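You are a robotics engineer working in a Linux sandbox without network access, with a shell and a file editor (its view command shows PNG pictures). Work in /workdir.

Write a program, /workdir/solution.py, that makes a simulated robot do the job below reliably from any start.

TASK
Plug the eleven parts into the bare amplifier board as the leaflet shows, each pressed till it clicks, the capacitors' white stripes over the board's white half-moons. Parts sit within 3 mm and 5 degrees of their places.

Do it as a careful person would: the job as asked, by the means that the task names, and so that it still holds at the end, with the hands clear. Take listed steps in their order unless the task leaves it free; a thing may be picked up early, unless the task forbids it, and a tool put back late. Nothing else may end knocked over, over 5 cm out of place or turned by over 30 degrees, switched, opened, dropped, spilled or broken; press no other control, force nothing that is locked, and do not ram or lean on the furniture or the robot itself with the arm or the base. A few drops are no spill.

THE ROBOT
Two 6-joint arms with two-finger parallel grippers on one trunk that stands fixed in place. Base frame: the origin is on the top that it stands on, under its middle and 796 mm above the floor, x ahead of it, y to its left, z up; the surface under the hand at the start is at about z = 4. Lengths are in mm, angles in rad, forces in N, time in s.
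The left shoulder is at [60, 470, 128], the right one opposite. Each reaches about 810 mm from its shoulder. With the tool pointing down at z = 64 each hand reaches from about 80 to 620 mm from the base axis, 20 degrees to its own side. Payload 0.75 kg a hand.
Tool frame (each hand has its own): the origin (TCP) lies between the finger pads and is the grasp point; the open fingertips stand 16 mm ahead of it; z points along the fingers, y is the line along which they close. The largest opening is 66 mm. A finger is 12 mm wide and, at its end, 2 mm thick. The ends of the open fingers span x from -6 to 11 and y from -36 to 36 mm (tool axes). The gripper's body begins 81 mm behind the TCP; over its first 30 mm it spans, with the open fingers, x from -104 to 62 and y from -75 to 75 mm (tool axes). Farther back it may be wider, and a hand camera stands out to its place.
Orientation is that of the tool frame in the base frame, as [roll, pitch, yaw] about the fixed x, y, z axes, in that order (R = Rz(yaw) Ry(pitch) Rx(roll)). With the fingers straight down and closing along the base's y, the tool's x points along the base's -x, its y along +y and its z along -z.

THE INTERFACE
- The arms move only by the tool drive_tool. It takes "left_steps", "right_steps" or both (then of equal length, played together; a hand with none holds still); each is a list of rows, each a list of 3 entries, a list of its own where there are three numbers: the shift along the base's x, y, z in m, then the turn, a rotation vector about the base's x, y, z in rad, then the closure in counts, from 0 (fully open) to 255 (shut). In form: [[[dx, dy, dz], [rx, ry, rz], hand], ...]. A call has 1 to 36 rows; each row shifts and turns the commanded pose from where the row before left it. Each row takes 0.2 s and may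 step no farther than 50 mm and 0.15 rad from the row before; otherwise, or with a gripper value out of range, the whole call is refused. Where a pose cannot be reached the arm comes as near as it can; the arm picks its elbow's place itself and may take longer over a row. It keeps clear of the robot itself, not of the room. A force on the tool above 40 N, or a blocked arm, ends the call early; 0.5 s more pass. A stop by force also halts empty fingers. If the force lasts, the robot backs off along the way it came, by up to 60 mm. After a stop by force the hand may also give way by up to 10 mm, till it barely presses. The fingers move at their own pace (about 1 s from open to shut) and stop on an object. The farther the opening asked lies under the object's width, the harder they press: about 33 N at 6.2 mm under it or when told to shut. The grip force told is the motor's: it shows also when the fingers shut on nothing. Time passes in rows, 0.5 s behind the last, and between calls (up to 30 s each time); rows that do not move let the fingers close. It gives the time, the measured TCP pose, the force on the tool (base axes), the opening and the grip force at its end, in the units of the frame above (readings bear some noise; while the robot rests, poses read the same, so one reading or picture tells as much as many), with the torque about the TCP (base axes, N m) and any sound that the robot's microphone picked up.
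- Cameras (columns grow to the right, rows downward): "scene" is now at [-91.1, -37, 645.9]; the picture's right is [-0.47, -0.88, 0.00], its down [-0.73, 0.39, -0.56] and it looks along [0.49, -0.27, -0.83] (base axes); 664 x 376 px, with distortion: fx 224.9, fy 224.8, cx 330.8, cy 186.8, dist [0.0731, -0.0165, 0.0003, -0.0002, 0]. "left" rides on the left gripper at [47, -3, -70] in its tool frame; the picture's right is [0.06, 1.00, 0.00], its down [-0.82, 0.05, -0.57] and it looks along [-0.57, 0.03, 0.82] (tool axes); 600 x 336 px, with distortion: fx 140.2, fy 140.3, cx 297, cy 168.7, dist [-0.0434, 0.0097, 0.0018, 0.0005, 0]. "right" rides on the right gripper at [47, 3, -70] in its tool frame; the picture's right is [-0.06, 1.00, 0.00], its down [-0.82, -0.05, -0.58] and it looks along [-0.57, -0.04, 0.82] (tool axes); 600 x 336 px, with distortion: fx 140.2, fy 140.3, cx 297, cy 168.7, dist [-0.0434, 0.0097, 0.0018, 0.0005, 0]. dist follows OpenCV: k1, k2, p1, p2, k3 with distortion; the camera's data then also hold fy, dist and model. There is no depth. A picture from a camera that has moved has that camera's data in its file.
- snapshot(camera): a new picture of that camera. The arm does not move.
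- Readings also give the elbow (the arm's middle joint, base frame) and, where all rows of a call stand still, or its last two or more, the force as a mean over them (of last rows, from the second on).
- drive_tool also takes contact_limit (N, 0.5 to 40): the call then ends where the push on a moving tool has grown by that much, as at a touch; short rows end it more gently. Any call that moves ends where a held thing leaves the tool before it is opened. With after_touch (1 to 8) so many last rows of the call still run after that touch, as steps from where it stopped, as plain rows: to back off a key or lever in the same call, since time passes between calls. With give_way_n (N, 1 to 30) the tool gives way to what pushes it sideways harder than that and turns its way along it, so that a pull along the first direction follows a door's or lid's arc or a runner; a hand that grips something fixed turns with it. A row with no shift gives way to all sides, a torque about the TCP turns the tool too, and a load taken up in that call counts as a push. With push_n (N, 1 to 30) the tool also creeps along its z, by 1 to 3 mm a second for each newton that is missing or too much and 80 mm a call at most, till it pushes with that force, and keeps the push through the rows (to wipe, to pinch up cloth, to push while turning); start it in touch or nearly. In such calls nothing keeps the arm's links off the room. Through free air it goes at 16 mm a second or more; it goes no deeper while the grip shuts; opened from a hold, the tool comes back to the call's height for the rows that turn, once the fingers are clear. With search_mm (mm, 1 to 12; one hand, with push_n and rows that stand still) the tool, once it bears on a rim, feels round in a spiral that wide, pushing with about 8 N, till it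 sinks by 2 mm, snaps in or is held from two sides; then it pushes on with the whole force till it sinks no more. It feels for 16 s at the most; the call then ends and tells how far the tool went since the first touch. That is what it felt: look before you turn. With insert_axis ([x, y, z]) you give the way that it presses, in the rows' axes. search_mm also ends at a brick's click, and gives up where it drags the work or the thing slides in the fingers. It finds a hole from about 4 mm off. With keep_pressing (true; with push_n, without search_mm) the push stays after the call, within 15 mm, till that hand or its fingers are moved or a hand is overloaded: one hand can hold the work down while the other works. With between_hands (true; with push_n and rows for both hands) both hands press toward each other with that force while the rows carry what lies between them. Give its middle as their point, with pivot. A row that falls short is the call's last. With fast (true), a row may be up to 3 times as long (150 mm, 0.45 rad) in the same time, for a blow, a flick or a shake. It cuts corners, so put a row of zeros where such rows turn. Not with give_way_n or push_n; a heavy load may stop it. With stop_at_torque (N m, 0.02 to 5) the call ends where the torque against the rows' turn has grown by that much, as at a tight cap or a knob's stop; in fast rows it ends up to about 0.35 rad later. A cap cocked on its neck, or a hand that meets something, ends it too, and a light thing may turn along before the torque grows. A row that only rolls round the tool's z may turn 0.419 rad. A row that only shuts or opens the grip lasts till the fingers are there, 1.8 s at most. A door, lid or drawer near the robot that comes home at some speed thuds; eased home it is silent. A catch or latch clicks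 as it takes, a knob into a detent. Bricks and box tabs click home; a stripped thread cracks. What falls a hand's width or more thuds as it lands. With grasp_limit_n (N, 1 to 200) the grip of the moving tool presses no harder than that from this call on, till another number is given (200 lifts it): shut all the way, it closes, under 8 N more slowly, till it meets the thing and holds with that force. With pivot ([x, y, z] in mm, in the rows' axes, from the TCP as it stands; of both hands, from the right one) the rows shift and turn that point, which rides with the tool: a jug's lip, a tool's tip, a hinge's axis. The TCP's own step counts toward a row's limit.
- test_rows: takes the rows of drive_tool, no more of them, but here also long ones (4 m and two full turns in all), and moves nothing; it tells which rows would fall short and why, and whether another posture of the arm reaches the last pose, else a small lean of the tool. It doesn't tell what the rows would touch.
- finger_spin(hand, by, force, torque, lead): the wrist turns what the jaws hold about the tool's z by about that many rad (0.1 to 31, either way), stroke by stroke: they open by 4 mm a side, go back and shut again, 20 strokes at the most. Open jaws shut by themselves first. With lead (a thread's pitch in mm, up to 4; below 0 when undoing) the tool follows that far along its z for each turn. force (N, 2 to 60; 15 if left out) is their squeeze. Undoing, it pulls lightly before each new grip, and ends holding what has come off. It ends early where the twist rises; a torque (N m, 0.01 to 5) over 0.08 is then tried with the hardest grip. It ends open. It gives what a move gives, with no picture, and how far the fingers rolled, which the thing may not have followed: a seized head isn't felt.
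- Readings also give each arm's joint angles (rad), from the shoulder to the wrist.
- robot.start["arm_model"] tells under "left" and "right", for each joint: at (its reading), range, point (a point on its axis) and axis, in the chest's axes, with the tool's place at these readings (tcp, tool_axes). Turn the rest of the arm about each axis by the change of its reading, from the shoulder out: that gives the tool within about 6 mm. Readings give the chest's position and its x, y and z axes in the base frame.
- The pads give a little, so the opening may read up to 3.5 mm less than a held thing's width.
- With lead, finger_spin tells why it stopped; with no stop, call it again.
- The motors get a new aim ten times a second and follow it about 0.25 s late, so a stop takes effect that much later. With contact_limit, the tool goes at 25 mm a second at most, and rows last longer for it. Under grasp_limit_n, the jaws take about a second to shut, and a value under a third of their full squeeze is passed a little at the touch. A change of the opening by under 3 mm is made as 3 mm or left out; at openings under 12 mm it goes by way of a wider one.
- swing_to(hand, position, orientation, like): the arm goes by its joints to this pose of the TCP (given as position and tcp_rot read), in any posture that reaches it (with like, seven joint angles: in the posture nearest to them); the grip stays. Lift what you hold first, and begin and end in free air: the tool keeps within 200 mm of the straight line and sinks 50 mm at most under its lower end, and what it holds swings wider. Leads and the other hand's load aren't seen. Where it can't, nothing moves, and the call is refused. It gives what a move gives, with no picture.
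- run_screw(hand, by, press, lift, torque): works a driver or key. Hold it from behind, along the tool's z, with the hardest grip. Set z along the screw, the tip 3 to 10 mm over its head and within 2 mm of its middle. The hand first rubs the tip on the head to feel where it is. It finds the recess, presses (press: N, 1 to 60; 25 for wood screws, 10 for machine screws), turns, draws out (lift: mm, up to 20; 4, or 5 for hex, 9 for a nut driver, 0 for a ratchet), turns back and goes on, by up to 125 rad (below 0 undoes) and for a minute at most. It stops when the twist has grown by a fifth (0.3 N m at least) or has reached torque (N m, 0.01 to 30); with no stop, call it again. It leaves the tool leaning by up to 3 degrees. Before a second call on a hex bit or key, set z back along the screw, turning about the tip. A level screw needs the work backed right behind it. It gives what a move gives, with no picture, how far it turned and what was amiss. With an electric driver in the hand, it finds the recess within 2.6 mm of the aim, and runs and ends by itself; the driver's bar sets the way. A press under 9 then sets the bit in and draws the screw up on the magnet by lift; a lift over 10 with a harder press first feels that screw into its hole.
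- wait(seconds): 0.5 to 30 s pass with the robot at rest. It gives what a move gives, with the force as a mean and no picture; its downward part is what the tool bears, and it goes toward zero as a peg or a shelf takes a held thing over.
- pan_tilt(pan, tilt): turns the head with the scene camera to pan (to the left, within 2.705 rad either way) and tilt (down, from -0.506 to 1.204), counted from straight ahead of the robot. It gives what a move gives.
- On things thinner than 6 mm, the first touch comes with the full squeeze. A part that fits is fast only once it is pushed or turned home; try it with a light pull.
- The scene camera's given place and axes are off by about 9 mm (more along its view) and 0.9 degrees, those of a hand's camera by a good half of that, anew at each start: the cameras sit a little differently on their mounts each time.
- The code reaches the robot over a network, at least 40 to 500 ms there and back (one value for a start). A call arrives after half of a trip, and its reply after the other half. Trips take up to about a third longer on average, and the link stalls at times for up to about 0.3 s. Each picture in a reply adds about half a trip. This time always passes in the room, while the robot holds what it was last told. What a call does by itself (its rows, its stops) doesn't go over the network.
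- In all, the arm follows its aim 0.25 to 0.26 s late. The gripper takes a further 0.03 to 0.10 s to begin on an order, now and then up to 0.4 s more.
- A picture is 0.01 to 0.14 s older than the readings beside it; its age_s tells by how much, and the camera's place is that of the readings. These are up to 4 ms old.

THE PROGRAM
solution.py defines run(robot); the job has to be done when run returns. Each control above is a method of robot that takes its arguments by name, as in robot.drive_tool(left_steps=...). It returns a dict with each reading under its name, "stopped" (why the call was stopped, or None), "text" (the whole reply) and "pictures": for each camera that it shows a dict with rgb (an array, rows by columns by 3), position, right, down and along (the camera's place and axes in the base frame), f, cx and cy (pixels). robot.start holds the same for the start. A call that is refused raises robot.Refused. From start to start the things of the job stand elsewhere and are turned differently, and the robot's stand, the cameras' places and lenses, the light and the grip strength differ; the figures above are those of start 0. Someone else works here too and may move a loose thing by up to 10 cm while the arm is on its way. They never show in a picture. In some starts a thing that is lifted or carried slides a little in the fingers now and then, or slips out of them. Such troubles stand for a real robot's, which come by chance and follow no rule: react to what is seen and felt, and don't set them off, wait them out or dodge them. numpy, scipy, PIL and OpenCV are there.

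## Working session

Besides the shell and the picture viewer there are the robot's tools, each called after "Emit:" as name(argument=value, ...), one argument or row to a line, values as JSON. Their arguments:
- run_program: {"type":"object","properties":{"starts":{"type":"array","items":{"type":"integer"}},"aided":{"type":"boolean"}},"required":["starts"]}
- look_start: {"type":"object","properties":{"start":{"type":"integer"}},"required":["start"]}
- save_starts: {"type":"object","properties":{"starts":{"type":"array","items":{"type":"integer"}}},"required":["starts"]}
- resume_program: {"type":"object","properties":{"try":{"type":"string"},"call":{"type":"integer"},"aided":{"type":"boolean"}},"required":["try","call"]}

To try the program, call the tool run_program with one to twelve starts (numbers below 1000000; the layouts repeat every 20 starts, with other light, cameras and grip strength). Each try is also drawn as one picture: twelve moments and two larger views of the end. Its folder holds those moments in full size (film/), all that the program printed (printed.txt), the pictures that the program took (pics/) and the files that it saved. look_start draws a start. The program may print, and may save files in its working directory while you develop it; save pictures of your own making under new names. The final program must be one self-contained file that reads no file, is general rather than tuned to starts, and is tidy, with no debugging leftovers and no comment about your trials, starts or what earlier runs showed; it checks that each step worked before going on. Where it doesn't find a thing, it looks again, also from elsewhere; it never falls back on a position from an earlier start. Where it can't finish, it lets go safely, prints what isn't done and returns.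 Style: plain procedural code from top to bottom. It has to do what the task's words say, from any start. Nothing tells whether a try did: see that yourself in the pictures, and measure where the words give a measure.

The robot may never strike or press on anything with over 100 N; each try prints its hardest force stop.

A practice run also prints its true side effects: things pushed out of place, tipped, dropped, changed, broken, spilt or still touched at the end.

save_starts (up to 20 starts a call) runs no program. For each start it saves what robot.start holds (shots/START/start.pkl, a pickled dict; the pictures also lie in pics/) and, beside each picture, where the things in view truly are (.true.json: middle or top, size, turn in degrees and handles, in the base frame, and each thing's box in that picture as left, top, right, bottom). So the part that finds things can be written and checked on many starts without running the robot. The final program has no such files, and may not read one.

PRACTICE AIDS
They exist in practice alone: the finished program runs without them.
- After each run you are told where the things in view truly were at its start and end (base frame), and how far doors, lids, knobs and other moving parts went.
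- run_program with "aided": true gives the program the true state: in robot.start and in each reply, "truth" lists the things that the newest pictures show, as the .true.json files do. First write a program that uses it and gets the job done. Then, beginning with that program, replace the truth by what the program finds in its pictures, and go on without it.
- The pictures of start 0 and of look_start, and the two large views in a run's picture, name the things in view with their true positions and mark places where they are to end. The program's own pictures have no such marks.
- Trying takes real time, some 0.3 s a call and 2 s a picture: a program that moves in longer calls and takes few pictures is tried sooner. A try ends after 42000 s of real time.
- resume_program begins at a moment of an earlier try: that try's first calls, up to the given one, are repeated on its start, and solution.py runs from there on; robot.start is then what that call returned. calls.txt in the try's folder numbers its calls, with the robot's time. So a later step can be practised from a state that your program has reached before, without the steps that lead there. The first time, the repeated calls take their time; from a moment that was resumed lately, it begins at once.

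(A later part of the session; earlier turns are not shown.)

```bash
cd /workdir; for s in 163 179; do grep -n "" runs/020_start$s/trace.txt | sed -n '/> put right board/,$p' | cut -c1-150 | head -62; done
```

```text
27: 81  193.9   > put right boardT[ 358.8 -147.6   24.8]/0/0
28: 84  200.2    - measure_grip right view [4] = None [-0.  0. -0.] [-0.  0.  0.] op 14.6  g2.27 m0.13 n499 TR d[ 0.1  0.3 -0.5] yaw -0 (-90) tilt 0/0
29: 84  200.2    - track_board view 12 = True [-0.6 -0.3  0.1] [0. 0. 0.]
30: 87  207.2     - bear right [ 2.41 -0.   21.53] 10 = True moved [ 0.   0.  -0.1] F [3.1, 1.9, 18.8] yaw 157.6 Mz 0.04 
31: 87  207.2    - poke right boardT[ 358.2 -147.9   24.9]/0/0 [4.20 0 0] 4 = [ 3.75 -0.8   0.  ] z 6.1 F [3.1, 1.9, 18.8] toolx [-0.9  0.4]
32: 88  207.2    - measure_grip right view [-2 2] = None [-0.2 -0.  -0. ] [ 0.  0. -0.] op 14.6  g1.71 m0.13 n500 TR d[ 0.2 -0.1  0.5] yaw -0 (-90) ti
33: 88  207.2    - track_board view 3 = True [ 0.1 -0.1 -0.1] [ 0.   0.  -0.1]
34: 90  213.9     - bear right [ 2.25 -0.   21.62] 10 = True moved [-0.1  0.1 -2.2] F [3.0, 2.6, 10.5] yaw 157.1 Mz 0.01 
35: 90  213.9    - poke right boardT[ 358.4 -147.9   24.7]/0/0 [ 0.19  0.42 -0.  ] = [-0.33 -0.17 -0.01] z 1.5 F [3.0, 2.6, 10.5] toolx [-0.9  0.4]
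36: 91  215.5    - bear right [ 2.25 -0.   21.62] 6 5 = True moved [0.1 0.  0. ] F [1.3, 0.5, 9.1] yaw 161.5 Mz -0.05 
37: 92  217.1    - bear right [ 2.25 -0.   21.62] 6 5 = True moved [ 0.3 -0.   0. ] F [0.1, 0.8, 8.9] yaw 166.0 Mz -0.01 
38: 93  218.6    - bear right [ 2.25 -0.   21.62] 6 5 = True moved [ 0.   0.1 -0.1] F [2.5, 2.7, 10.1] yaw 169.5 Mz -0.09 
39: 94  220.2    - bear right [ 2.25 -0.   21.62] 6 5 = True moved [ 0.  -0.2 -0.5] F [-0.5, -1.6, 8.8] yaw 174.1 Mz -0.02 
40: 95  221.8    - bear right [ 2.25 -0.   21.62] 6 5 = True moved [ 0.  -0.  -0.2] F [1.7, 1.7, 11.4] yaw 177.5 Mz -0.13 
41: 96  223.6    - bear right [ 2.25 -0.   21.62] 6 -5 = True moved [-0.   0.1 -0.1] F [0.1, 1.2, 12.1] yaw 172.9 Mz 0.07 
42: 97  225.2    - bear right [ 2.25 -0.   21.62] 6 -5 = True moved [-0.1  0.2 -0. ] F [1.2, 2.5, 13.2] yaw 168.3 Mz 0.05 
43: 98  226.9    - bear right [ 2.25 -0.   21.62] 6 -5 = True moved [-0.   0.2  0.1] F [0.4, 1.2, 11.7] yaw 163.5 Mz 0.03 
44: 99  228.4    - bear right [ 2.25 -0.   21.62] 6 -5 = True moved [ 0.2 -0.2 -0.1] F [1.7, 1.3, 9.2] yaw 159.8 Mz 0.19 
45:100  230.0    - bear right [ 2.25 -0.   21.62] 6 -5 = True moved [-0.1  0.  -0.1] F [2.2, 2.7, 8.7] yaw 156.3 Mz 0.27 
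46:101  231.7    - bear right [ 2.25 -0.   21.62] 6 -5 = True moved [-0.3  0.1 -1. ] F [2.0, 1.7, 9.1] yaw 152.2 Mz 0.11 
47:102  233.3    - bear right [ 2.25 -0.   21.62] 6 -5 = True moved [-0.   0.1 -0.1] F [2.0, 2.0, 8.7] yaw 148.3 Mz 0.17 
48:103  234.9    - bear right [ 2.25 -0.   21.62] 6 -5 = True moved [-0.1  0.  -0.2] F [2.4, 2.3, 7.9] yaw 144.3 Mz 0.07 
49:104  236.5    - bear right [ 2.25 -0.   21.62] 6 -5 = True moved [ 0.2 -0.1 -0.2] F [2.3, 1.9, 9.2] yaw 140.6 Mz 0.17 
50:105  238.3    - bear right [ 2.25 -0.   21.62] 6 5 = True moved [-0.1 -0.2 -0. ] F [-1.1, -0.2, 9.1] yaw 145.3 Mz -0.05 
51:106  239.8    - bear right [ 2.25 -0.   21.62] 6 5 = True moved [-0.2 -0.  -0. ] F [-0.7, -0.7, 8.6] yaw 150.2 Mz -0.01 
52:107  241.4    - bear right [ 2.25 -0.   21.62] 6 5 = True moved [ 0.  -0.1 -0. ] F [1.6, 1.0, 9.0] yaw 154.6 Mz 0.00 
53:108  243.0    - bear right [ 2.25 -0.   21.62] 6 5 = True moved [ 0.2 -0.   0. ] F [0.2, -0.1, 8.7] yaw 157.9 Mz -0.19 
54:108  243.0    SWEEP 6 0 +5:4.5/-0.05/4 +5:9.0/-0.01/8 +5:12.5/-0.09/9 +5:17.0/-0.02/8 +5:20.5/-0.13/9 -5:15.8/0.07/4 -5:11.3/0.05/-1 -5:6.5/0.03/-5
55:109  244.9    - bear right [ 2.25 -0.   21.62] 4 9 = True moved [-0.4  0.4 -0.3] F [-2.1, -1.6, 3.7] yaw 165.5 Mz -0.16 
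56:110  246.9    - bear right [ 2.25 -0.   21.62] 4 9 = True moved [-0.3 -0.1 -0.3] F [-0.9, -1.3, 3.4] yaw 173.9 Mz -0.07 
57:111  248.9    - bear right [ 2.25 -0.   21.62] 4 9 = True moved [-0.3 -0.2 -0.1] F [-2.3, -1.3, 6.1] yaw -179.4 Mz -0.24 
58:112  251.3    - bear right [ 2.25 -0.   21.62] 4 -9 = True moved [ 0.4  0.9 -0.1] F [2.2, 0.9, 9.7] yaw 172.0 Mz 0.07 
59:113  253.2    - bear right [ 2.25 -0.   21.62] 4 -9 = True moved [-0.4  0.3 -0. ] F [2.2, 0.9, 10.5] yaw 163.6 Mz 0.09 
60:114  255.2    - bear right [ 2.25 -0.   21.62] 4 -9 = True moved [ 0.1  0.2 -0.2] F [2.9, 2.5, 7.5] yaw 156.2 Mz 0.29 
61:115  257.2    - bear right [ 2.25 -0.   21.62] 4 -9 = True moved [-0.2 -0.4 -0.9] F [2.0, 1.9, 4.6] yaw 148.6 Mz 0.19 
62:116  259.2    - bear right [ 2.25 -0.   21.62] 4 -9 = True moved [ 0.1  0.2 -0.1] F [1.0, 0.6, 6.4] yaw 140.7 Mz 0.18 
63:117  261.3    - bear right [ 2.25 -0.   21.62] 4 9 = True moved [-0.4 -0.6 -0. ] F [2.2, 1.6, 4.2] yaw 149.5 Mz 0.02 
64:118  263.5    - bear right [ 2.25 -0.   21.62] 4 9 = True moved [ 0.2 -0.3  0. ] F [0.6, 0.1, 2.5] yaw 157.7 Mz -0.09 
65:118  263.5    SWEEP 4 0 +9:7.6/-0.16/9 +9:16.0/-0.07/8 +9:22.7/-0.24/9 -9:14.1/0.07/0 -9:5.7/0.09/-9 -9:-1.6/0.29/-9 -9:-9.2/0.19/-9 -9:-17.2/0.18/
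66:119  264.9    - bear right [ 3.4  0.  12. ] 0 = True moved [-0.1  0.   0. ] F [3.8, 4.0, 0.0] yaw 157.6 Mz 0.00 
67:120  266.1    - set_opening right 26.80 = True op 26.5
68:121  268.1   < put = True 
69:121  268.1   > press_on_top choke@T[ 358.4 -147.9   24.7]/0/0
70:122  269.3    - set_opening right 8.00 = True op 8.9
71:125  274.9    - track_board view 12 = True [ 0.1 -0.2  0.4] [0.  0.  0.1]
72:127  280.2      lower miss [-0.3  0.   0.3] [0.1, 0.5, 1.3]
73:131  285.3    - bear right [ 3.4  0.  16. ] 8 = True moved [-0.2 -0.1 -0.1] F [1.3, 0.1, 14.8] yaw -90.1 Mz -0.02 
74:132  286.7    - bear right [ 3.4  0.  16. ] 16 = True moved [ 0.  -0.3 -0.1] F [1.6, 1.3, 19.7] yaw -90.1 Mz 0.02 
75:133  287.9        !! right snap None 
76:133  287.9    - bear right [ 3.4  0.  16. ] 21 = True moved [-0.3  0.5 -1.1] F [2.8, 3.6, 26.3] yaw -90.1 Mz 0.06 
77:134  290.1   < press_on_top = True 
78:134  290.1   > straighten choke@T[ 358.5 -148.1   25.1]/0/0
79:135  290.1    - lean_of choke@T[ 358.5 -148.1   25.1]/0/0 view = 0.56 TR d[0.1 0.  0.5] yaw 8 (-82) tilt 0/0 g1.62 m0.05 n343
80:135  290.1   < straighten = None 
81:135  290.1  < fill = True 
82:136  290.1  cpu 98.199071437
27: 83  194.1   > put right boardT[349.7 -48.8  25.8]/0/0
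28: 86  200.1    - measure_grip right view [4] = None [-0.3  0.1 -0.1] [-0.  0. -0.] op 14.5  g3.00 m0.12 n478 TR d[-0.5 -0.4 -0.2] yaw 1 (-90) tilt 1
29: 86  200.1    - track_board view 12 = True [ 0.1 -0.1  0.5] [0. 0. 0.]
30: 89  207.6     - bear right [ 1.97  0.07 20.74] 10 = True moved [ 0.   0.  -0.1] F [1.5, 1.9, 15.9] yaw -90.5 Mz -0.04 
31: 89  207.6    - poke right boardT[349.7 -48.9  26.3]/0/0 [4.20 0 0] 4 = [ 3.92 -0.01 -0.  ] z 5.8 F [1.5, 1.9, 15.9] toolx [-0. -1.]
32: 90  207.6    - measure_grip right view [-2 2] = None [ 0.  -0.1  0. ] [-0.  0. -0.] op 14.5  g1.79 m0.12 n476 TR d[-0.3  0.1  0.5] yaw 0 (-90) til
33: 90  207.6    - track_board view 3 = True [-0.2  0.2 -0.2] [ 0.  0. -0.]
34: 92  214.7     - bear right [ 2.01 -0.03 20.55] 10 = True moved [-0.2  0.2 -2. ] F [1.0, 2.7, 15.0] yaw -90.7 Mz 0.02 
35: 92  214.7    - poke right boardT[349.5 -48.7  26.1]/0/0 [ 0.11  0.03 -0.  ] = [-0.12 -0.34 -0.  ] z 1.5 F [1.0, 2.7, 15.0] toolx [-0. -1.]
36: 93  216.2    - bear right [ 2.01 -0.03 20.55] 6 5 = True moved [ 0.2 -0.   0.1] F [2.1, 4.2, 12.5] yaw -86.0 Mz -0.05 
37: 94  217.8    - bear right [ 2.01 -0.03 20.55] 6 5 = True moved [ 0.2  0.  -0. ] F [0.5, 0.3, 9.7] yaw -82.0 Mz -0.15 
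38: 95  219.3    - bear right [ 2.01 -0.03 20.55] 6 5 = True moved [-0.  -0.1 -0.1] F [2.2, 2.4, 10.2] yaw -78.2 Mz -0.11 
39: 96  220.9    - bear right [ 2.01 -0.03 20.55] 6 5 = True moved [ 0.1 -0.1 -0.3] F [3.0, 5.8, 12.2] yaw -74.2 Mz -0.13 
40: 97  222.4    - bear right [ 2.01 -0.03 20.55] 6 5 = True moved [ 0.  -0.1 -0.2] F [1.0, 1.9, 9.8] yaw -70.4 Mz -0.17 
41: 98  224.2    - bear right [ 2.01 -0.03 20.55] 6 -5 = True moved [-0.3 -0.   0. ] F [0.1, -1.0, 6.9] yaw -75.3 Mz -0.02 
42: 99  225.7    - bear right [ 2.01 -0.03 20.55] 6 -5 = True moved [ 0.2 -0.  -0.1] F [1.5, 2.2, 11.6] yaw -80.3 Mz -0.04 
43:100  227.3    - bear right [ 2.01 -0.03 20.55] 6 -5 = True moved [-0.  -0.1  0. ] F [-0.6, -1.6, 10.7] yaw -85.3 Mz -0.02 
44:101  228.8    - bear right [ 2.01 -0.03 20.55] 6 -5 = True moved [ 0.1 -0.3 -0. ] F [0.5, -0.7, 7.4] yaw -88.6 Mz 0.20 
45:102  230.6    - bear right [ 2.01 -0.03 20.55] 6 -5 = True moved [ 0.1 -0.3 -0.1] F [1.2, 0.1, 10.1] yaw -92.0 Mz 0.23 
46:103  232.2    - bear right [ 2.01 -0.03 20.55] 6 -5 = True moved [-0.4 -0.2 -0.3] F [-0.2, -2.1, 6.9] yaw -95.5 Mz 0.21 
47:104  233.7    - bear right [ 2.01 -0.03 20.55] 6 -5 = True moved [-0.1 -0.  -0.1] F [1.0, 1.9, 9.9] yaw -99.2 Mz 0.14 
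48:105  235.3    - bear right [ 2.01 -0.03 20.55] 6 -5 = True moved [-0.1 -0.3 -0.2] F [-1.0, -1.8, 6.7] yaw -103.2 Mz 0.12 
49:106  236.8    - bear right [ 2.01 -0.03 20.55] 6 -5 = True moved [ 0.  -0.2 -0.6] F [-1.6, -2.6, 5.7] yaw -107.0 Mz 0.11 
50:107  238.5    - bear right [ 2.01 -0.03 20.55] 6 5 = True moved [ 0.2  0.1 -0. ] F [-1.1, -2.1, 10.1] yaw -102.3 Mz -0.04 
51:108  240.1    - bear right [ 2.01 -0.03 20.55] 6 5 = True moved [0.1 0.  0.1] F [-1.3, -1.5, 8.1] yaw -97.7 Mz -0.04 
52:109  241.6    - bear right [ 2.01 -0.03 20.55] 6 5 = True moved [ 0.1  0.  -0.1] F [0.4, 2.1, 10.1] yaw -93.1 Mz -0.06 
53:110  243.1    - bear right [ 2.01 -0.03 20.55] 6 5 = True moved [ 0.1 -0.1  0. ] F [1.9, 2.0, 9.6] yaw -89.7 Mz -0.25 
54:110  243.1    SWEEP 6 0 +5:4.7/-0.05/4 +5:8.7/-0.15/8 +5:12.5/-0.11/9 +5:16.5/-0.13/9 +5:20.4/-0.17/9 -5:15.4/-0.02/4 -5:10.4/-0.04/-1 -5:5.5/-0.02
55:111  245.1    - bear right [ 2.01 -0.03 20.55] 4 9 = True moved [ 0.1 -0.2 -0.8] F [1.2, 0.8, 3.4] yaw -82.2 Mz -0.18 
56:112  247.0    - bear right [ 2.01 -0.03 20.55] 4 9 = True moved [ 0.2  0.  -0.5] F [1.8, 1.6, 5.4] yaw -74.3 Mz -0.13 
57:113  248.9    - bear right [ 2.01 -0.03 20.55] 4 9 = True moved [ 0.4 -0.  -0.4] F [2.7, 2.9, 6.4] yaw -67.2 Mz -0.22 
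58:114  251.3    - bear right [ 2.01 -0.03 20.55] 4 -9 = True moved [-0.6 -0.5  0.1] F [-0.9, -3.0, 3.0] yaw -76.2 Mz -0.01 
59:115  253.5    - bear right [ 2.01 -0.03 20.55] 4 -9 = True moved [-0. -0.  0.] F [-0.7, -2.2, 5.5] yaw -83.9 Mz 0.17 
60:116  255.4    - bear right [ 2.01 -0.03 20.55] 4 -9 = True moved [-0.1 -0.6 -0.1] F [0.0, -2.7, 3.8] yaw -91.2 Mz 0.22 
61:117  257.4    - bear right [ 2.01 -0.03 20.55] 4 -9 = True moved [-0.6 -0.5 -0.7] F [0.0, -2.2, 3.5] yaw -98.6 Mz 0.20 
62:118  259.4    - bear right [ 2.01 -0.03 20.55] 4 -9 = True moved [-0.9 -0.9  0.1] F [-1.8, -3.9, 3.7] yaw -106.1 Mz 0.22 
63:119  261.5    - bear right [ 2.01 -0.03 20.55] 4 9 = True moved [ 1.4  0.6 -0.4] F [2.2, 4.7, 10.0] yaw -97.0 Mz -0.01 
64:120  263.7    - bear right [ 2.01 -0.03 20.55] 4 9 = True moved [ 0.2  0.1 -0.1] F [3.3, 5.0, 9.7] yaw -89.2 Mz -0.21 
65:120  263.7    SWEEP 4 0 +9:7.5/-0.18/8 +9:15.4/-0.13/8 +9:22.5/-0.22/8 -9:13.5/-0.01/-1 -9:5.8/0.17/-8 -9:-1.5/0.22/-8 -9:-8.9/0.20/-8 -9:-16.4/0.2
66:121  265.0    - bear right [ 3.4  0.  12. ] 0 = True moved [-0.  -0.1  0.2] F [0.7, 1.6, 3.8] yaw -89.2 Mz 0.01 
67:122  266.1    - set_opening right 21.70 = True op 21.5
68:123  268.1   < put = True 
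69:123  268.1   > press_on_top choke@T[349.5 -48.7  26.1]/0/0
70:124  269.3    - set_opening right 8.00 = True op 7.0
71:127  271.6    - track_board view 12 = True [ 0.2 -0.2  0. ] [0.  0.  0.1]
72:129  277.2      lower miss [-0.2  0.2  0.9] [1.1, 1.0, 1.5]
73:133  282.6    - bear right [ 3.4  0.  16. ] 8 = True moved [-0.2 -0.2 -0.2] F [-1.7, -4.0, 12.4] yaw -90.1 Mz 0.01 
74:134  283.9    - bear right [ 3.4  0.  16. ] 16 = True moved [-0.2 -0.3 -0.1] F [-2.0, -1.2, 20.1] yaw -90.0 Mz -0.02 
75:135  285.3    - bear right [ 3.4  0.  16. ] 21 = True moved [ 0.1 -0.1 -0.4] F [-0.3, 1.3, 26.2] yaw -89.9 Mz -0.02 
76:136  286.6        !! right snap None 
77:136  286.6    - bear right [ 3.4  0.  16. ] 26 = True moved [-0.1  0.2 -0.8] F [-0.4, -0.5, 30.5] yaw -89.9 Mz 0.00 
78:137  289.0   < press_on_top = True 
79:137  289.0   > straighten choke@T[349.6 -48.9  26.1]/0/0
80:138  289.0    - lean_of choke@T[349.6 -48.9  26.1]/0/0 view = 0.69 TR d[-0.2  0.   0.5] yaw 7 (-83) tilt 0/0 g1.77 m0.12 n304
81:138  289.0   < straighten = None 
82:138  289.0  < fill = True 
83:139  289.0  cpu 103.046119963
```

```bash
cd /workdir; cat src/50_find.py
```

```text
# ---------------------------------------------------------------- finding the stands and the parts

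# In the bench's frame, which is where the board lies at first.
TABLE_TOP = -25.6
MAT_TOP = -21.6
MAT_FRONT = -72.0
STAND_TOP = -9.2


def fixtures():
    return [{'shape': HOLDER, 'pose': WORLD['board']}] + WORLD['stands']


def resting_parts(but=None):
    return [part for part in WORLD['parts'] if part['pose'] is not None and part is not but]


def middle_of(part):
    return apply(part['pose'], part['shape']['middle'])


def lies_on(fixture, points):
    return np.all(abs(apply(inverse(fixture['pose']), points)[..., :2]) < fixture['shape']['hull'].max(0)[:2], -1)


def floor_under(points):
    """The height of the table, the mat, the stands or the board under points."""
    on_mat = apply(inverse(WORLD['bench']), points)[..., 0] > MAT_FRONT
    level = WORLD['bench'][2, 3] + np.where(on_mat, MAT_TOP, TABLE_TOP)
    for fixture in fixtures():
        level = np.where(lies_on(fixture, points), fixture['pose'][2, 3], level)
    return level


def parts_mask(view):
    """The pixels that the known parts cover."""
    mask = np.zeros(view['free'].shape, bool)
    for part in WORLD['parts']:
        placed = view['tool'] @ part['in hand'] if part is ARM[view['hand']]['held'] else part['pose']
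        if placed is not None:
            mask |= cover(view, apply(placed, part['shape']['hull']))
    return grown(mask, 3)


def layers(views, points, images):
    """The images' values at a grid of points, for each view that looks down on them; NaN where it does not."""
    stack = []
    for view, image in zip(views, images):
        values, shown = sample(view, points, image)
        sight = points - view['camera'][:3, 3]
        distance = np.linalg.norm(sight, axis=-1)
        shown &= (-sight[..., 2] > 0.5 * distance) & (distance < 380) & (sight @ view['camera'][:3, 2] > 0)
        values[~shown] = np.nan
        stack.append(values)
    return np.array(stack)


def typical(stack, share=0.5):
    """The value that this share of the views stays under; zero where there is none."""
    ranks = np.round(np.maximum(np.isfinite(stack).sum(0) - 1, 0) * share).astype(int)
    return np.nan_to_num(np.take_along_axis(np.sort(stack, 0), ranks[None], 0)[0])


def mosaic(views, points):
    return typical(layers(views, points, [view['rgb'] / view['white'] for view in views]))


def patches(views, point, radius, count, others):
    """Patches from the views that show a point best, from as different sides as may be."""
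    offers = []
    for view in views:
        column, row = np.round(project(view, point)).astype(int)
        sight = view['camera'][:3, 3] - point
        distance = np.linalg.norm(sight)
        if 0 <= row < view['free'].shape[0] and 0 <= column < view['free'].shape[1] and view['free'][row, column] \
                and sight[2] > 0.4 * distance:
            offers.append([distance, sight / distance, view])
    pieces = []
    while offers and len(pieces) < count:
        _, direction, view = offers.pop(int(np.argmin([offer[0] for offer in offers])))
        piece = patch(view, point, radius, others)
        if piece is not None and piece['shown'].mean() > 0.5:
            pieces.append(piece)
            for offer in offers:
                offer[0] *= 1 + 0.5 * np.exp(-np.sum((offer[1] - direction) ** 2) / 0.15)
    return pieces


def find_stand(views, colour, guess, reach):
    """The pose of a stand near a guess, or None."""
    seen = mosaic(views, plane(guess, np.arange(-reach - 70, reach + 71, 2), np.arange(-reach - 90, reach + 91, 2)))
    best = 0.3, None
    for angle in range(-20, 21, 2):
        x, y, _ = abs(plane(turn('z', -angle), np.arange(-70, 71, 2), np.arange(-90, 91, 2))).transpose(2, 0, 1)
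        top = np.array(MATERIALS[colour][0]) * np.clip(abs(x - SLOTS[1]) / 4, 0.4, 0.9)[..., None]
        model = np.where(((x < STAND_SIZE[0]) & (y < STAND_SIZE[1]))[..., None], top, (0.68, 0.66, 0.62))
        weights = ((x < STAND_SIZE[0] + 6) & (y < STAND_SIZE[1] + 8)).astype(np.float32)
        scores = cv2.matchTemplate(seen, model.astype(np.float32), cv2.TM_CCOEFF_NORMED, mask=weights)
        _, score, _, (column, row) = cv2.minMaxLoc(np.nan_to_num(scores, posinf=0))
        if score > best[0]:
            best = score, guess @ shift(2 * row - reach, 2 * column - reach) @ turn('z', angle)
    if best[1] is None:
        return None
    pieces = patches(views, best[1][:3, 3], 100, 4, fixtures()[:1])
    return match(pieces, STANDS[colour], best[1], np.diag((4, 4, 0.1, 1e-4, 1e-4, 0.05)), (2, 1, 0.5, 0, 0))[0]


def unlikeness(colours, material):
    """The squared distance of colours from a material's, in units of what is usual."""
    base, dimmest, brightest = MATERIALS[material]
    base = np.float32(base)
    lit = np.clip(colours @ base / (base @ base), dimmest, brightest)
    return ((colours - lit[..., None] * base) ** 2).sum(-1) / (0.05 + 0.1 * lit * base.max()) ** 2


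def likeness(view, material):
    """How much each pixel looks like a material. The cooler's metal is known by the ripple of its fins."""
    colours = view['rgb'] / view['white']
    if material != 'metal':
        return np.exp(-unlikeness(colours, material))
    grey = colours.max(2)
    ripple = cv2.morphologyEx(grey, cv2.MORPH_CLOSE, np.ones((3, 3), np.uint8)) - grey
    return cv2.blur(np.minimum(ripple * 10, 1), (3, 3)) * (grey - colours.min(2) < 0.15)


def peaks(votes, least):
    """The local maxima of a map, best first."""
    found = np.argwhere((votes == cv2.dilate(votes, np.ones((9, 9), np.uint8))) & (votes > least))
    return sorted(map(tuple, found), key=lambda peak: -votes[peak])


def coloured_spots(views, form):
    """The spots on the bench that look most like a kind of part."""
    points = plane(WORLD['bench'], np.arange(-220, 92, 2.0), np.arange(-340, 341, 2.0))
    points[..., 2] = floor_under(points)
    spread, share = (3, 0.7) if form['key'] == 'blue' else (1, 0.5)  # lying stripe up, it shows only a thin blue rim
    images = [cv2.dilate(likeness(view, form['key']) * ~parts_mask(view), np.ones((spread, spread))) for view in views]
    votes = np.max([typical(layers(views, points + (0, 0, height), images), share) for height in (6, 13)], 0)
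    votes = cv2.GaussianBlur(votes, (0, 0), form['size'].mean() / 5)
    xx, yy, xy = (cv2.Sobel(votes, -1, dx, dy) for dx, dy in ((2, 0), (0, 2), (1, 1)))
    roundness = (-(xx + yy) - np.hypot(xx - yy, 2 * xy)) * form['size'].mean() ** 2 / 100
    return [points[peak] for peak in peaks(roundness, 0.03)]


def blocked_spots(views):
    """The spots where something stands over a slot."""
    spots = []
    for stand, x in itertools.product(WORLD['stands'], SLOTS):
        points = plane(stand['pose'], x + np.array([-5, 0, 5]), np.arange(-68, 69, 2.0))
        levels = layers(views, points, [view['rgb'].max(2) for view in views])
        depths = typical(1 - levels[:, 1] / np.maximum(levels[:, [0, 2]].min(1), 1), 0.8)
        hidden = cv2.GaussianBlur(1 - depths[None] / max(np.percentile(depths, 80), 0.05), (0, 0), 3)
        spots += [points[1, peak[1]] for peak in peaks(hidden, 0.4)]
    return spots


def lying_attitudes(form, point):
    """The ways in which a part can lie at a point. On the board it may also lean on its neighbours."""
    rolls = (0, 90) if len(form['turns']) > 1 else range(30, 360, 60)
    leans = (90, 60, 35) if lies_on(fixtures()[0], point) else [90]
    return [turn('y', lean) @ turn('z', roll) for lean in leans for roll in rolls] + [turn('y', 180)]


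def laid(form, bearing, point):
    """The pose of a part that rests in an attitude with its middle over a point."""
    placed = shift(*point) @ bearing @ shift(*-form['middle'])
    return shift(z=floor_under(np.array(point, float)) - apply(placed, form['body'])[:, 2].min()) @ placed


def upright(placed):
    return placed[2, 2] > 0.95


def spreads_at(form, placed, lying=(6, 6, 2, 0.1, 0.1, 0.3)):
    """The ways in which a resting part may stray from its expected pose."""
    if upright(placed):
        return np.diag((3, 5, 0.15, 0.003, 0.003, 0.002 if form['kind'] == 'choke' else 0.1))
    return np.r_[np.diag(lying), [(0, 0, 0, *placed[:3, 2] * 2 * lying[5] * (form['kind'] in STRIPED))]]


def colour_match(piece, form, labels, distance):
    """How well the colours of a shape stand out in a patch, for each shift of its drawing."""
    names, labels = materials(form), labels[::2, ::2]
    if 'gains' not in piece:
        size = len(piece['shown']) // 3 * 2 + 1
        plain = cv2.medianBlur(np.clip(piece['colours'] * 180, 0, 255).astype(np.uint8), size) / np.float32(180)
        oddness = np.log1p(((piece['colours'] - plain) ** 2).sum(2) / 0.12**2)
        usable = piece['shown'] & (piece['others'][::2, ::2] < 1 / distance)
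        piece['gains'] = {name: (np.minimum(oddness, 2) - np.log1p(unlikeness(piece['colours'], name)) * 1.3) * usable
                          for name in set(names[1:])}
    return sum(cv2.filter2D(gains, -1, np.float32(names == name)[labels], borderType=cv2.BORDER_CONSTANT)
               for name, gains in piece['gains'].items()) / max((labels > 0).sum(), 1)


def sweep(pieces, form, placed, shifts):
    """The best of these shifts of a placed shape and its score, by how its colours or fins stand out in patches."""
    total, middle = 0, apply(placed, form['middle'])
    for piece in pieces:
        labels = cast(piece, form, placed)[1]
        if form['kind'] == 'cooler':
            scores = cv2.dilate(ribbing(piece, form, labels), np.ones((3, 3) if len(pieces) > 1 else (1, 1)))
        else:
            scores = colour_match(piece, form, labels, np.linalg.norm(middle - piece['camera'][:3, 3]))
        local = apply(inverse(piece['camera']), np.r_[[middle], middle + shifts])
        flat = local[:, 1::-1] / local[:, 2:] / piece['pitch']
        total += map_coordinates(scores, (flat[1:] - flat[0]).T + len(scores) // 2, order=1)
    return shift(*shifts[np.argmax(total)]) @ placed, total.max() / len(pieces)


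def guesses(views, form, point, others, reach=18):
    """The rough poses that a part near a point may have, each with its score, best first."""
    point = np.r_[point[:2], floor_under(point)]
    pieces = patches(views, point + (0, 0, 9), np.linalg.norm(form['size']) / 2 + reach, 3, others)
    if not pieces:
        return []
    steps = np.arange(-reach, reach + 1, 1.5)
    spots = point + corners(steps, steps, [0])
    spots[:, 2] = floor_under(spots)
    found = [sweep(pieces, form, laid(form, turn('z', yaw) @ bearing, point), spots - point)
             for bearing in lying_attitudes(form, point) for yaw in range(0, 360, 20)]
    for stand, x, angle in itertools.product(WORLD['stands'], SLOTS, (0,) if len(form['turns']) > 1 else (0, 180)):
        local = apply(inverse(stand['pose']), point)
        if abs(local[0] - x) < reach and abs(local[1]) < STAND_SIZE[1] + 10:
            placed, score = sweep(pieces, form, stand['pose'] @ shift(x, local[1]) @ turn('z', angle),
                                  corners(np.arange(-7.5, 8, 1.5), steps, [0]) @ stand['pose'][:3, :3].T)
            found.append((placed, score + 0.1))
    return sorted(found, key=lambda entry: -entry[1])


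def recognise(views, form, rough, others):
    """Fits a part from rough poses. Gives each fit with its verdict, best first."""
    middle = apply(rough[0], form['middle'])
    pieces = patches(views, middle, np.linalg.norm(form['size']) / 2 + 8, 5, others)
    tries = [(guess, guess, None) for guess in rough]
    for count, blurs in ((20, (1, 0.5)), (7, (0.5, 0, 0, 0))):
        tries = [(guess, *match(pieces, form, guess, spreads_at(form, guess), blurs, placed))
                 for guess, placed, _ in tries[:count]]
        tries.sort(key=lambda entry: -entry[2][0] * (1.05 if upright(entry[0]) else 1))
    return [entry[1:] for entry in tries]


def merit(form, placed, verdict):
    """How convincing a fit is; a true one comes to about one or more."""
    middle, (gain, misfit) = apply(placed, form['middle']), verdict[:2] / max(verdict[2], 100)
    if lies_on(fixtures()[0], middle):  # the dark board gives less contrast
        return (gain - 3 * max(0, misfit - 0.45)) / 1.5
    x, y, _ = apply(inverse(WORLD['bench']), middle)
    unusual = (x < -230 or x > 82 or abs(y) > 280) * (1.5 if form['key'] in ('black', 'metal') else 0.4)
    return (gain - max(0, misfit - 0.6) - unusual) / (1.0 if form['kind'] == 'cooler' else 2.3)


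def difference(form, first, second):
    """How far apart two poses of a part are, in mm and in rad, allowing for its symmetry."""
    distance = np.linalg.norm(apply(first, form['middle']) - apply(second, form['middle']))
    turns = [twist(inverse(first) @ second @ turn('z', angle))[3:] for angle in form['turns']]
    return distance, np.linalg.norm(turns, axis=1).min()


def adopt(part, fits):
    """Takes the best fit as a part's pose, and notes whether the other ways round fit clearly worse."""
    form, (placed, verdict) = part['shape'], fits[0]
    rivals = [other[0] for rival, other in fits if difference(form, placed, rival)[1] > 0.6
              and upright(rival) >= upright(placed)]
    part.update(pose=rested(form, placed), merit=merit(form, placed, verdict),
                sure=max(rivals, default=0) < 0.97 * verdict[0])


def search(views):
    """Finds, in these pictures, the parts whose place is not known."""
    for part in WORLD['parts']:
        if part['pose'] is not None:
            continue
        form, others = part['shape'], fixtures() + resting_parts()
        spots = coloured_spots(views, form)[:14 if form['key'] == 'black' else 4]
        spots = (blocked_spots(views) if form['key'] in ('black', 'metal') else []) + spots
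        taken = [middle_of(other) for other in resting_parts()]
        best = 0.75, None
        for spot in spots:
            if any(np.hypot(*(spot - place)[:2]) < 11 for place in taken):
                continue
            rough = guesses(views, form, spot, others)
            if not rough or rough[0][1] < 0.1:
                continue
            fits = recognise(views, form, [placed for placed, _ in rough], others)
            middle = apply(fits[0][0], form['middle'])
            if all(np.hypot(*(middle - place)[:2]) > 11 for place in taken) and merit(form, *fits[0]) > best[0]:
                best = merit(form, *fits[0]), fits
                if best[0] > 1.12:
                    break
        if best[1] is not None:
            adopt(part, best[1])


# ---------------------------------------------------------------- what else is on the bench

LEAFLET_FOOT = 82.0
LEAFLET_LEAN = 20.0
TRUNK_FRONT = 45.0


def find_leaflet(views):
    """The frame of the leaflet's foot: that of the leaning plane on which the pictures agree best."""
    greys = [view['rgb'].mean(2).astype(np.float32) for view in views]
    best = 0.3, WORLD['bench'] @ shift(LEAFLET_FOOT - 10, 0, MAT_TOP)
    for offset, yaw in itertools.product(range(-24, 25, 2), range(-4, 5, 2)):
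        foot = WORLD['bench'] @ shift(LEAFLET_FOOT + offset, 70, MAT_TOP) @ turn('z', yaw)
        sheet = plane(foot @ turn('y', LEAFLET_LEAN - 90), np.arange(8, 130, 3), np.arange(-190, 190, 3))
        details = np.array([layer - cv2.GaussianBlur(layer, (7, 7), 2.5) for layer in layers(views, sheet, greys)])
        known = np.isfinite(details)
        details = np.where(known, details, 0)
        power = (details**2).sum(0)
        agreement = (details.sum(0) ** 2 - power).sum() / ((known.sum(0) - 1) * power + 1e-9).sum()
        if agreement > best[0]:
            best = agreement, foot
    return best[1]


def map_points():
    return plane(shift(*MAP_ORIGIN), np.arange(MAP_SHAPE[0]) * CELL, np.arange(MAP_SHAPE[1]) * CELL)


def bench_map(views):
    """The heights of the bench and of the clutter on it. Without pictures, all of it counts as crowded."""
    points = map_points()
    heights = points[..., 2] = floor_under(points)
    x, y, _ = np.moveaxis(apply(inverse(WORLD['bench']), points), -1, 0)
    clutter = np.full(MAP_SHAPE, 55.0)
    if views:
        views = [dict(view, free=view['free'] & ~parts_mask(view)) for view in views]
        seen = mosaic(views, points + (0, 0, 3))
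        odd = (np.ptp(seen, axis=2) > 0.17) | (seen.max(2) < 0.4)
        odd &= ~grown(heights > WORLD['bench'][2, 3] + MAT_TOP + 1, 6)
        for part in resting_parts():
            distances = np.linalg.norm((points - middle_of(part))[..., :2], axis=-1)
            odd &= distances > np.linalg.norm(part['shape']['size']) / 2
        thin, wide = (grown(~grown(~odd, pixels), pixels + spare) for pixels, spare in ((1, 1), (7, 6)))
        _, labels, boxes, _ = cv2.connectedComponentsWithStats(thin.astype(np.uint8))
        thin &= (boxes[:, 2:4].max(1) * CELL > 27)[labels]
        clutter = np.where(wide | (x > 90) | (abs(y) > 345), 55, np.where(thin, np.where(abs(y) > 290, 45, 16), 0))
    slope = apply(inverse(WORLD['leaflet']), points)[..., 0] / np.tan(np.radians(LEAFLET_LEAN))
    leaflet, trunk = np.minimum(slope + 4, 300) * (abs(y - 70) < 240), 170 * (points[..., 0] < TRUNK_FRONT)
    return np.max([np.minimum(heights, WORLD['bench'][2, 3] + MAT_TOP), clutter, leaflet, trunk], 0).astype(np.float32)


def height_map(but=None):
    """The heights of the bench, the stands, the board and the parts at rest."""
    heights = WORLD['heights'].copy()
    for thing in fixtures() + resting_parts(but):
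        raise_map(heights, apply(thing['pose'], thing['shape']['hull']))
    return heights


# ---------------------------------------------------------------- looking round

# Where each hand looks, in the bench's frame, and its yaw and pitch.
SURVEY = {'right': ((-100, -60, 30, -10), (-110, -220, -30, 0), (-20, -150, 0, -25), (10, -240, -80, 0),
                    (0, -170, 70, -20)),
          'left': ((-120, 120, -60, -15), (-130, 230, 10, 10), (-80, 170, 60, -10), (-20, 250, 0, -20),
                   (-10, 130, -20, -25), (30, 130, -80, -20), (40, 210, -90, 0), (-70, 200, -130, 0))}


def call_up(hand):
    """Makes room for a hand by parking the other one."""
    other = HANDS[1 - HANDS.index(hand)]
    if tool_pose(other)[1, 3] * SIDE[other] < 330 or tool_pose(other)[2, 3] < 200:
        park(other)


def survey(hand, twisted=0.0):
    """Takes pictures all over a hand's half of the bench, with the hand turned by so many degrees more."""
    call_up(hand)
    views = []
    for x, y, yaw, pitch in SURVEY[hand]:
        goal = standpoint(hand, apply(WORLD['bench'], (x, y, STAND_TOP)), attitude(yaw + twisted, pitch), 150, 22)
        if goal is not None and travel(hand, goal):
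            views.append(look(hand))
    return views


def nearer_hand(point):
    return 'left' if point[1] > max(WORLD['bench'][1, 3] + 100, -70) else 'right'


def look_from(hand, point, direction):
    """Takes a close picture of a point from about this direction, or gives None."""
    options = list(itertools.product(range(-180, 180, 30), (-35, -15, 5, 30), (12, 30), (110, 125, 145, 175, 220)))
    goals = np.array([aimed(hand, point, distance, attitude(yaw, pitch), drop)
                      for yaw, pitch, drop, distance in options])
    joints = joints_for(hand, goals)
    distances = np.array(options)[:, 3]
    sights = ((goals @ ARM[hand]['eye'])[:, :3, 3] - point) / distances[:, None]
    costs = np.linalg.norm(sights - direction / np.linalg.norm(direction), axis=1) + distances / 150 \
        + 0.05 * abs(joints - ARM[hand]['joints']).max(1)
    good = reachable(joints, 0.08) & (headroom(widened(height_map(), 10), goals, hand_points(hand)) > 16)
    call_up(hand)
    for index in [index for index in np.argsort(costs) if good[index]][:4]:
        if travel(hand, goals[index]):
            return look(hand)
    return None


def examine(part):
    """Looks at a part from close by till it is plain how it rests. Gives the pictures."""
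    form, expected, point, views = part['shape'], part['pose'], middle_of(part), []
    hand = nearer_hand(point)
    telling = expected[:3, 0 if abs(expected[2, 2]) > 0.7 else 2] * (1, 1, 0)
    aside = np.cross(telling, (0, 0, 1))
    for direction in (telling, -telling, aside, -aside):
        view = look_from(hand, point, direction + (0, 0, 1.3))
        views += [view] if view else []
        if len(views) < 2:
            continue
        others = fixtures() + resting_parts(part)
        rough = [placed for placed, _ in guesses(views, form, point, others, 12)]
        rough.insert(1, expected)
        adopt(part, recognise(views, form, rough, others))
        if part['sure'] and part['merit'] > 1:
            break
    return views


def inspect(part):
    """Examines a part, also where it has got to nearby. Where it is not found, its pose becomes None."""
    part['inspected'] = True
    for _ in range(2):
        expected = middle_of(part)
        views = examine(part)
        stayed = np.linalg.norm(middle_of(part) - expected) < 8 and not part['failed']
        if len(views) < 2 or part['merit'] >= (0.55 if stayed else 0.75):
            return
        part['pose'] = None
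        search(views)
        if part['pose'] is None:
            break
    part['pose'], WORLD['stale'] = None, True


def rested(form, placed):
    """A part's pose with its height put right: on the floor if it stands, else at least not in it."""
    depth = floor_under(apply(placed, form['middle'])) - apply(placed, form['body'])[:, 2].min()
    return shift(z=depth if upright(placed) else np.clip(depth, 0, 2)) @ placed


def refit(part, views, slack=0.05):
    """Corrects a resting part's pose from pictures; gives False where they show that it is not there."""
    form, placed = part['shape'], rested(part['shape'], part['pose'])
    pieces = patches(views, middle_of(part), np.linalg.norm(form['size']) / 2 + 13, 3, fixtures() + resting_parts(part))
    outline = sum((cast(piece, form, placed)[1] > 0).sum() / 4 for piece in pieces)
    if sum(compare(piece, form, placed)[0][2] for piece in pieces) <= outline / 3:  # too much of it is hidden to tell
        return True
    spreads = spreads_at(form, placed, (3, 3, 0.3, 0.02, 0.02, 0.08))
    if form['kind'] == 'cooler':  # matching alone would lock on to any of its fins
        steps = np.arange(-11, 11.1, 0.25)
        placed = sweep(pieces, form, placed, corners(steps, steps, [0]))[0]
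        fitted, verdict = match(pieces, form, placed, spreads, (0, 0, 0), None, slack)
    else:
        starts = [shift(*step) @ placed for step in corners(range(-8, 9, 4), range(-8, 9, 4), [0]) if step.any()]
        fitted, verdict = best_match(pieces, form, placed, spreads, starts, slack)
    if merit(form, fitted, verdict) < 0.55 and verdict[0] < 1.6 * verdict[1] + 0.1 * verdict[2]:
        return False
    part['pose'] = rested(form, fitted)
    return True


def move_fixture(old, new, parts):
    for part in parts:
        part['pose'] = new @ inverse(old) @ part['pose']
    return new


def track_board(view, reach):
    """Corrects the pose of the board, and of the parts in it, from a picture; tells whether it was seen."""
    found = board_in_view(view, reach)
    if found is None:
        return False
    whiten = np.linalg.cholesky(np.linalg.inv(found[1] + np.diag([0.05] * 3 + [0.0005] * 3) ** 2)).T
    level = shift(z=WORLD['bench'][2, 3] - WORLD['board'][2, 3]) @ WORLD['board']

    def board(unknowns):
        return level @ pose(unknowns[:3] * (reach / 3, reach / 3, 0.6), unknowns[3:] * (0.002, 0.002, reach / 400))

    def residuals(unknowns):
        return np.r_[whiten @ twist(inverse(board(unknowns) @ found[0]) @ view['camera']), unknowns]

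    values = fit(residuals, np.zeros(6), 6) * (1, 1, 1, 0, 0, 1)
    inside = [part for part in resting_parts() if part['site'] is not None]
    WORLD['board'] = move_fixture(WORLD['board'], board(values), inside)
    return True


def locate_board(hand):
    """Looks for the board from well above. Gives the picture in which it was found, or None."""
    call_up(hand)
    for angles in CALIBRATION_ATTITUDES[hand][:4]:
        goal = standpoint(hand, WORLD['board'][:3, 3], attitude(*angles), 190, 28, 45)
        if goal is not None and travel(hand, goal):
            view = look(hand)
            if track_board(view, 110):
                return view
    return None


def track_stand(stand, view, point):
    """Corrects a stand's pose across its slots from their dark lines; tells whether the picture agrees with it."""
    xs, ys = np.arange(-60, 60.1, 0.25), np.arange(-69, 70, 3.0)
    points = plane(stand['pose'], xs, ys)
    colours, shown = sample(dict(view, free=view['free'] & ~parts_mask(view)), points)
    grey = colours.mean(2)
    dark = np.minimum(2.5 * (1 - grey / (cv2.morphologyEx(grey, cv2.MORPH_CLOSE, np.ones((33, 1))) + 1)), 1)
    profile = np.r_[[-0.5] * 16, [1] * 17, [-0.5] * 16][:, None] / 17
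    weights = cv2.erode(shown.astype(np.float32), np.ones((33, 1))) / (1 + np.sum((points - point) ** 2, -1) / 30**2)
    lines = cv2.filter2D(dark, -1, profile) * weights
    pivot = apply(inverse(stand['pose']), point)[1]
    moves = corners(np.arange(-20, 20.1, 0.25), np.arange(-0.1, 0.101, 0.005), [0])
    rows = [(slot + moves[:, :1] - moves[:, 1:2] * (ys - pivot) - xs[0]) * 4 for slot in SLOTS]
    scores, counts = (sum(map_coordinates(layer, [row, 0 * row + np.arange(len(ys))], order=1).sum(1) for row in rows)
                      for layer in (lines, weights))
    best = np.argmax(scores / (counts + 2) - 3 * moves[:, 1] ** 2)
    if scores[best] > 0.3 * counts[best] and counts[best] > 3:
        across, yaw, _ = moves[best]
        riders = [part for part in resting_parts() if abs(across) > 3 and lies_on(stand, middle_of(part))]
        moved = stand['pose'] @ pose((across, pivot, 0), (0, 0, yaw)) @ shift(y=-pivot)
        stand['pose'] = move_fixture(stand['pose'], moved, riders)
        return True
    return np.median(counts) < 4


def take_stock(views):
    """Finds the leaflet, the stands and the loose parts in pictures of the whole bench."""
    WORLD['leaflet'] = find_leaflet(views)
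    WORLD['stands'] = []
    for colour, y in (('pink', 200), ('white', -200)):
        placed = find_stand(views, colour, WORLD['bench'] @ shift(0, y, STAND_TOP), 120)
        if placed is not None:
            WORLD['stands'].append({'shape': STANDS[colour], 'pose': placed})
    for part in resting_parts():
        if part['site'] is None and not refit(part, views, 0.6):
            part['pose'] = None
    search(views)
    WORLD['heights'] = bench_map(views)


def look_round():
    """Goes over the whole bench again, from other sides each time."""
    WORLD['heights'] = bench_map([])
    WORLD['rounds'] += 1
    views = []
    for hand in ('right', 'left'):
        views += filter(None, [locate_board(hand)])
        views += survey(hand, (0, 25, -25)[WORLD['rounds'] % 3])
    if views:
        take_stock(views)
    WORLD['stale'] = False
```

```bash
cd /workdir; cat v1.py; cat st.py; cat ed.py; cat mkres.py; cat ps.sh; cat build.sh
```

```text
from st import *
R='019_start192'
ss=states(R); fills=[s for s in ss if s[0]=='fill']
print([(s[0],s[1]) for s in ss if 394<=s[1]<=600 and s[0] in('fill','look_round','inspect')])
s=[s for s in fills if s[1]>=540][0]; enter(s)
part=[p for p in S.WORLD['parts'] if p['shape']['kind']=='transformer'][0]; print(part['pose'])
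H=S.height_map(part); im=cv2.applyColorMap(np.clip(H*4,0,255).astype(np.uint8),cv2.COLORMAP_JET)[...,::-1].copy()
for p in S.cells(S.apply(part['pose'],part['shape']['hull'])): cv2.circle(im,(int(p[1]),int(p[0])),0,(255,255,255))
im=cv2.resize(im[130:380,430:680][::-1,::-1],None,fx=2.7,fy=2.7,interpolation=cv2.INTER_NEAREST)
a=[cv2.imread(f'runs/{R}/pics/{n}_left.png')[...,::-1] for n in (396,400)]
a=np.vstack(a); im=im[:672,:672]; cv2.imwrite('v1.png',np.hstack([im,a])[...,::-1])
maps=S.clearance_maps(part); tools,widths,dr=S.grasps(part['shape'],part['pose'])
T=part['pose']@tools; leans=np.degrees(np.arccos(np.clip(-T[:,2,2],-1,1))); ch=(leans<54)&(abs(T[:,2,1])<.42)
aw=S.awkwardness('left',T[ch]); cr=S.crowding(T[ch],widths[ch],maps)
print(ch.sum(),np.isfinite(aw).sum(),np.isfinite(cr).sum(),(aw+cr).min())
w=S.plan(part,8); print(w['cost'],w['cramped']); print([(p['kind'],round(p['remaining'],1)) for p in w['places'] if np.isfinite(p['remaining'])][:60], len(w['places']))
import pickle, numpy as np, cv2, plain as S
from dv import save, sheet
np.set_printoptions(precision=2,suppress=True,linewidth=200)
def states(run):
    out=[]
    with open(f'runs/{run}/states.pkl','rb') as f:
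        while True:
            try: out.append(pickle.load(f))
            except EOFError: return out
def pics(run):
    """call number -> (hand, picture, joints, opening)"""
    from dv import toolT
    out={}; i=0; last=None
    with open(f'runs/{run}/log.pkl','rb') as f:
        while True:
            try: n,k,o=pickle.load(f)
            except EOFError: return out
            i+=1
            if 'left_position' in o: last=o
            if n=='snapshot' and k['camera']!='scene':
                h=k['camera']; p=o['pictures'][h]; out[i]=dict({a:p[a] for a in ('rgb','f','fy','cx','cy','dist')},hand=h,joints=S.backward(h,toolT(last,h)),opening=last[h+'_opening'],n=i)
def enter(st,heights=None):
    tag,n,A,W,H=pickle.loads(pickle.dumps(st))
    for h in S.HANDS:
        rays=S.ARM[h].get('rays'); S.ARM[h]=A[h]
        if rays is not None: S.ARM[h]['rays']=rays
    S.WORLD.clear(); S.WORLD.update(W)
    for p in W['parts']: p['shape']=S.SHAPES[p['shape']['kind']]; p.setdefault('visited',[])
    if H is not None or heights is not None: S.WORLD['heights']=(H if H is not None else heights).astype(np.float32)
def view(P,n): return S.place_view(dict(P[n]))
def newrun():
    for h in S.HANDS: S.ARM[h].pop('rays',None)
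def model(piece,form,placed):
    near,lab=S.cast(piece,form,placed); im=cv2.resize(np.clip(piece['colours']*220,0,255).astype(np.uint8),None,fx=4,fy=4,interpolation=cv2.INTER_CUBIC)
    lab=cv2.resize(lab.astype(np.uint8),im.shape[:2],interpolation=cv2.INTER_NEAREST); names=np.array([0]+[k+1 for k,s in enumerate(form['solids']) for _ in s['faces']])
    g=lab if len(form['solids'][0]['faces'])<8 else names[lab]
    e=(g!=np.roll(g,1,0))|(g!=np.roll(g,1,1)); o=im.copy(); o[e]=(255,0,255); return im,o
def sub(path,old,new,cnt=1):
    path='src/'+path; s=open(path).read(); assert old in s,(path,old[:60]); open(path,'w').write(s.replace(old,new,cnt))
def cut(path,start,end,new):
    path='src/'+path; s=open(path).read(); a=s.index(start); b=len(s) if end is None else s.index(end,a); open(path,'w').write(s[:a]+new+s[b:])
B,M,E,H,F,P,G,J='10_base.py','20_move.py','30_see.py','40_shapes.py','50_find.py','60_plan.py','65_handle.py','70_main.py'
# mkres.py RUN CALL body.py : experiment that goes on from the saved 'fill' state of a run
import sys,pickle,base64,zlib
from st import states
s=[s for s in states(sys.argv[1]) if s[0]=='fill' and s[1]==int(sys.argv[2])][0]
blob=base64.b64encode(zlib.compress(pickle.dumps(s))).decode()
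open('res.py','w').write('''

import base64, zlib
def restore(robot):
    tag,n,A,W,H=pickle.loads(zlib.decompress(base64.b64decode(%r)))
    ARM.update(A); WORLD.update(W,robot=robot,heights=H.astype(np.float32)); DEV['n']=n; DEV['last']=robot.start
    for p in WORLD['parts']: p['shape']=SHAPES[p['shape']['kind']]
'''%blob+open(sys.argv[3]).read())
#!/bin/bash
# ps.sh RUN : one line per pick
grep -E "> pick|< pick = False|> put|poke|bear .* (16|21|26|30|34|42) =|snap|pop|press_on_top|> look_round|> set_aside|stopped|Error|travel failed" runs/$1/trace.txt | awk '
/> pick/{split($5,a,"@"); k=a[1]; h="?"; if($0~/ left /)h="l"; if($0~/ right /)h="r"; match($0,/\]\/[0-9]+\//); printf "\n%s %ds %s%s/%s", $1,$2,k,substr($0,RSTART+1,RLENGTH-2),h; next}
/< pick = False/{printf " MISS"; next}
/> put/{printf " >%s:", substr($6,1,2); next}
/> press_on_top/{printf " TOP:"; next}
/> look_round/{printf " LOOK"; next}
/> set_aside/{printf " ASIDE"; next}
/travel failed/{printf " tf"; next}
/stopped/{printf " STOP"; next}
/Error/{printf " ERR"; next}
/poke/{match($0,/ z [-0-9.]+/); z=substr($0,RSTART+3,RLENGTH-3); printf " %s", z; next}
/bear/{match($0,/\] [0-9]+ =/); F=substr($0,RSTART+2,RLENGTH-4); printf " B%s", F; next}
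/snap/{printf " SNAP"} /pop/{printf " POP"}'; echo
#!/bin/bash
# usage: build.sh [extra files]  (dev build)
cd /workdir; cat src/[0-8]*.py devlog.py "$@" > solution.py; python -m pyflakes solution.py 2>/dev/null; python -c "import solution"; cat src/[0-8]*.py > plain.py
```

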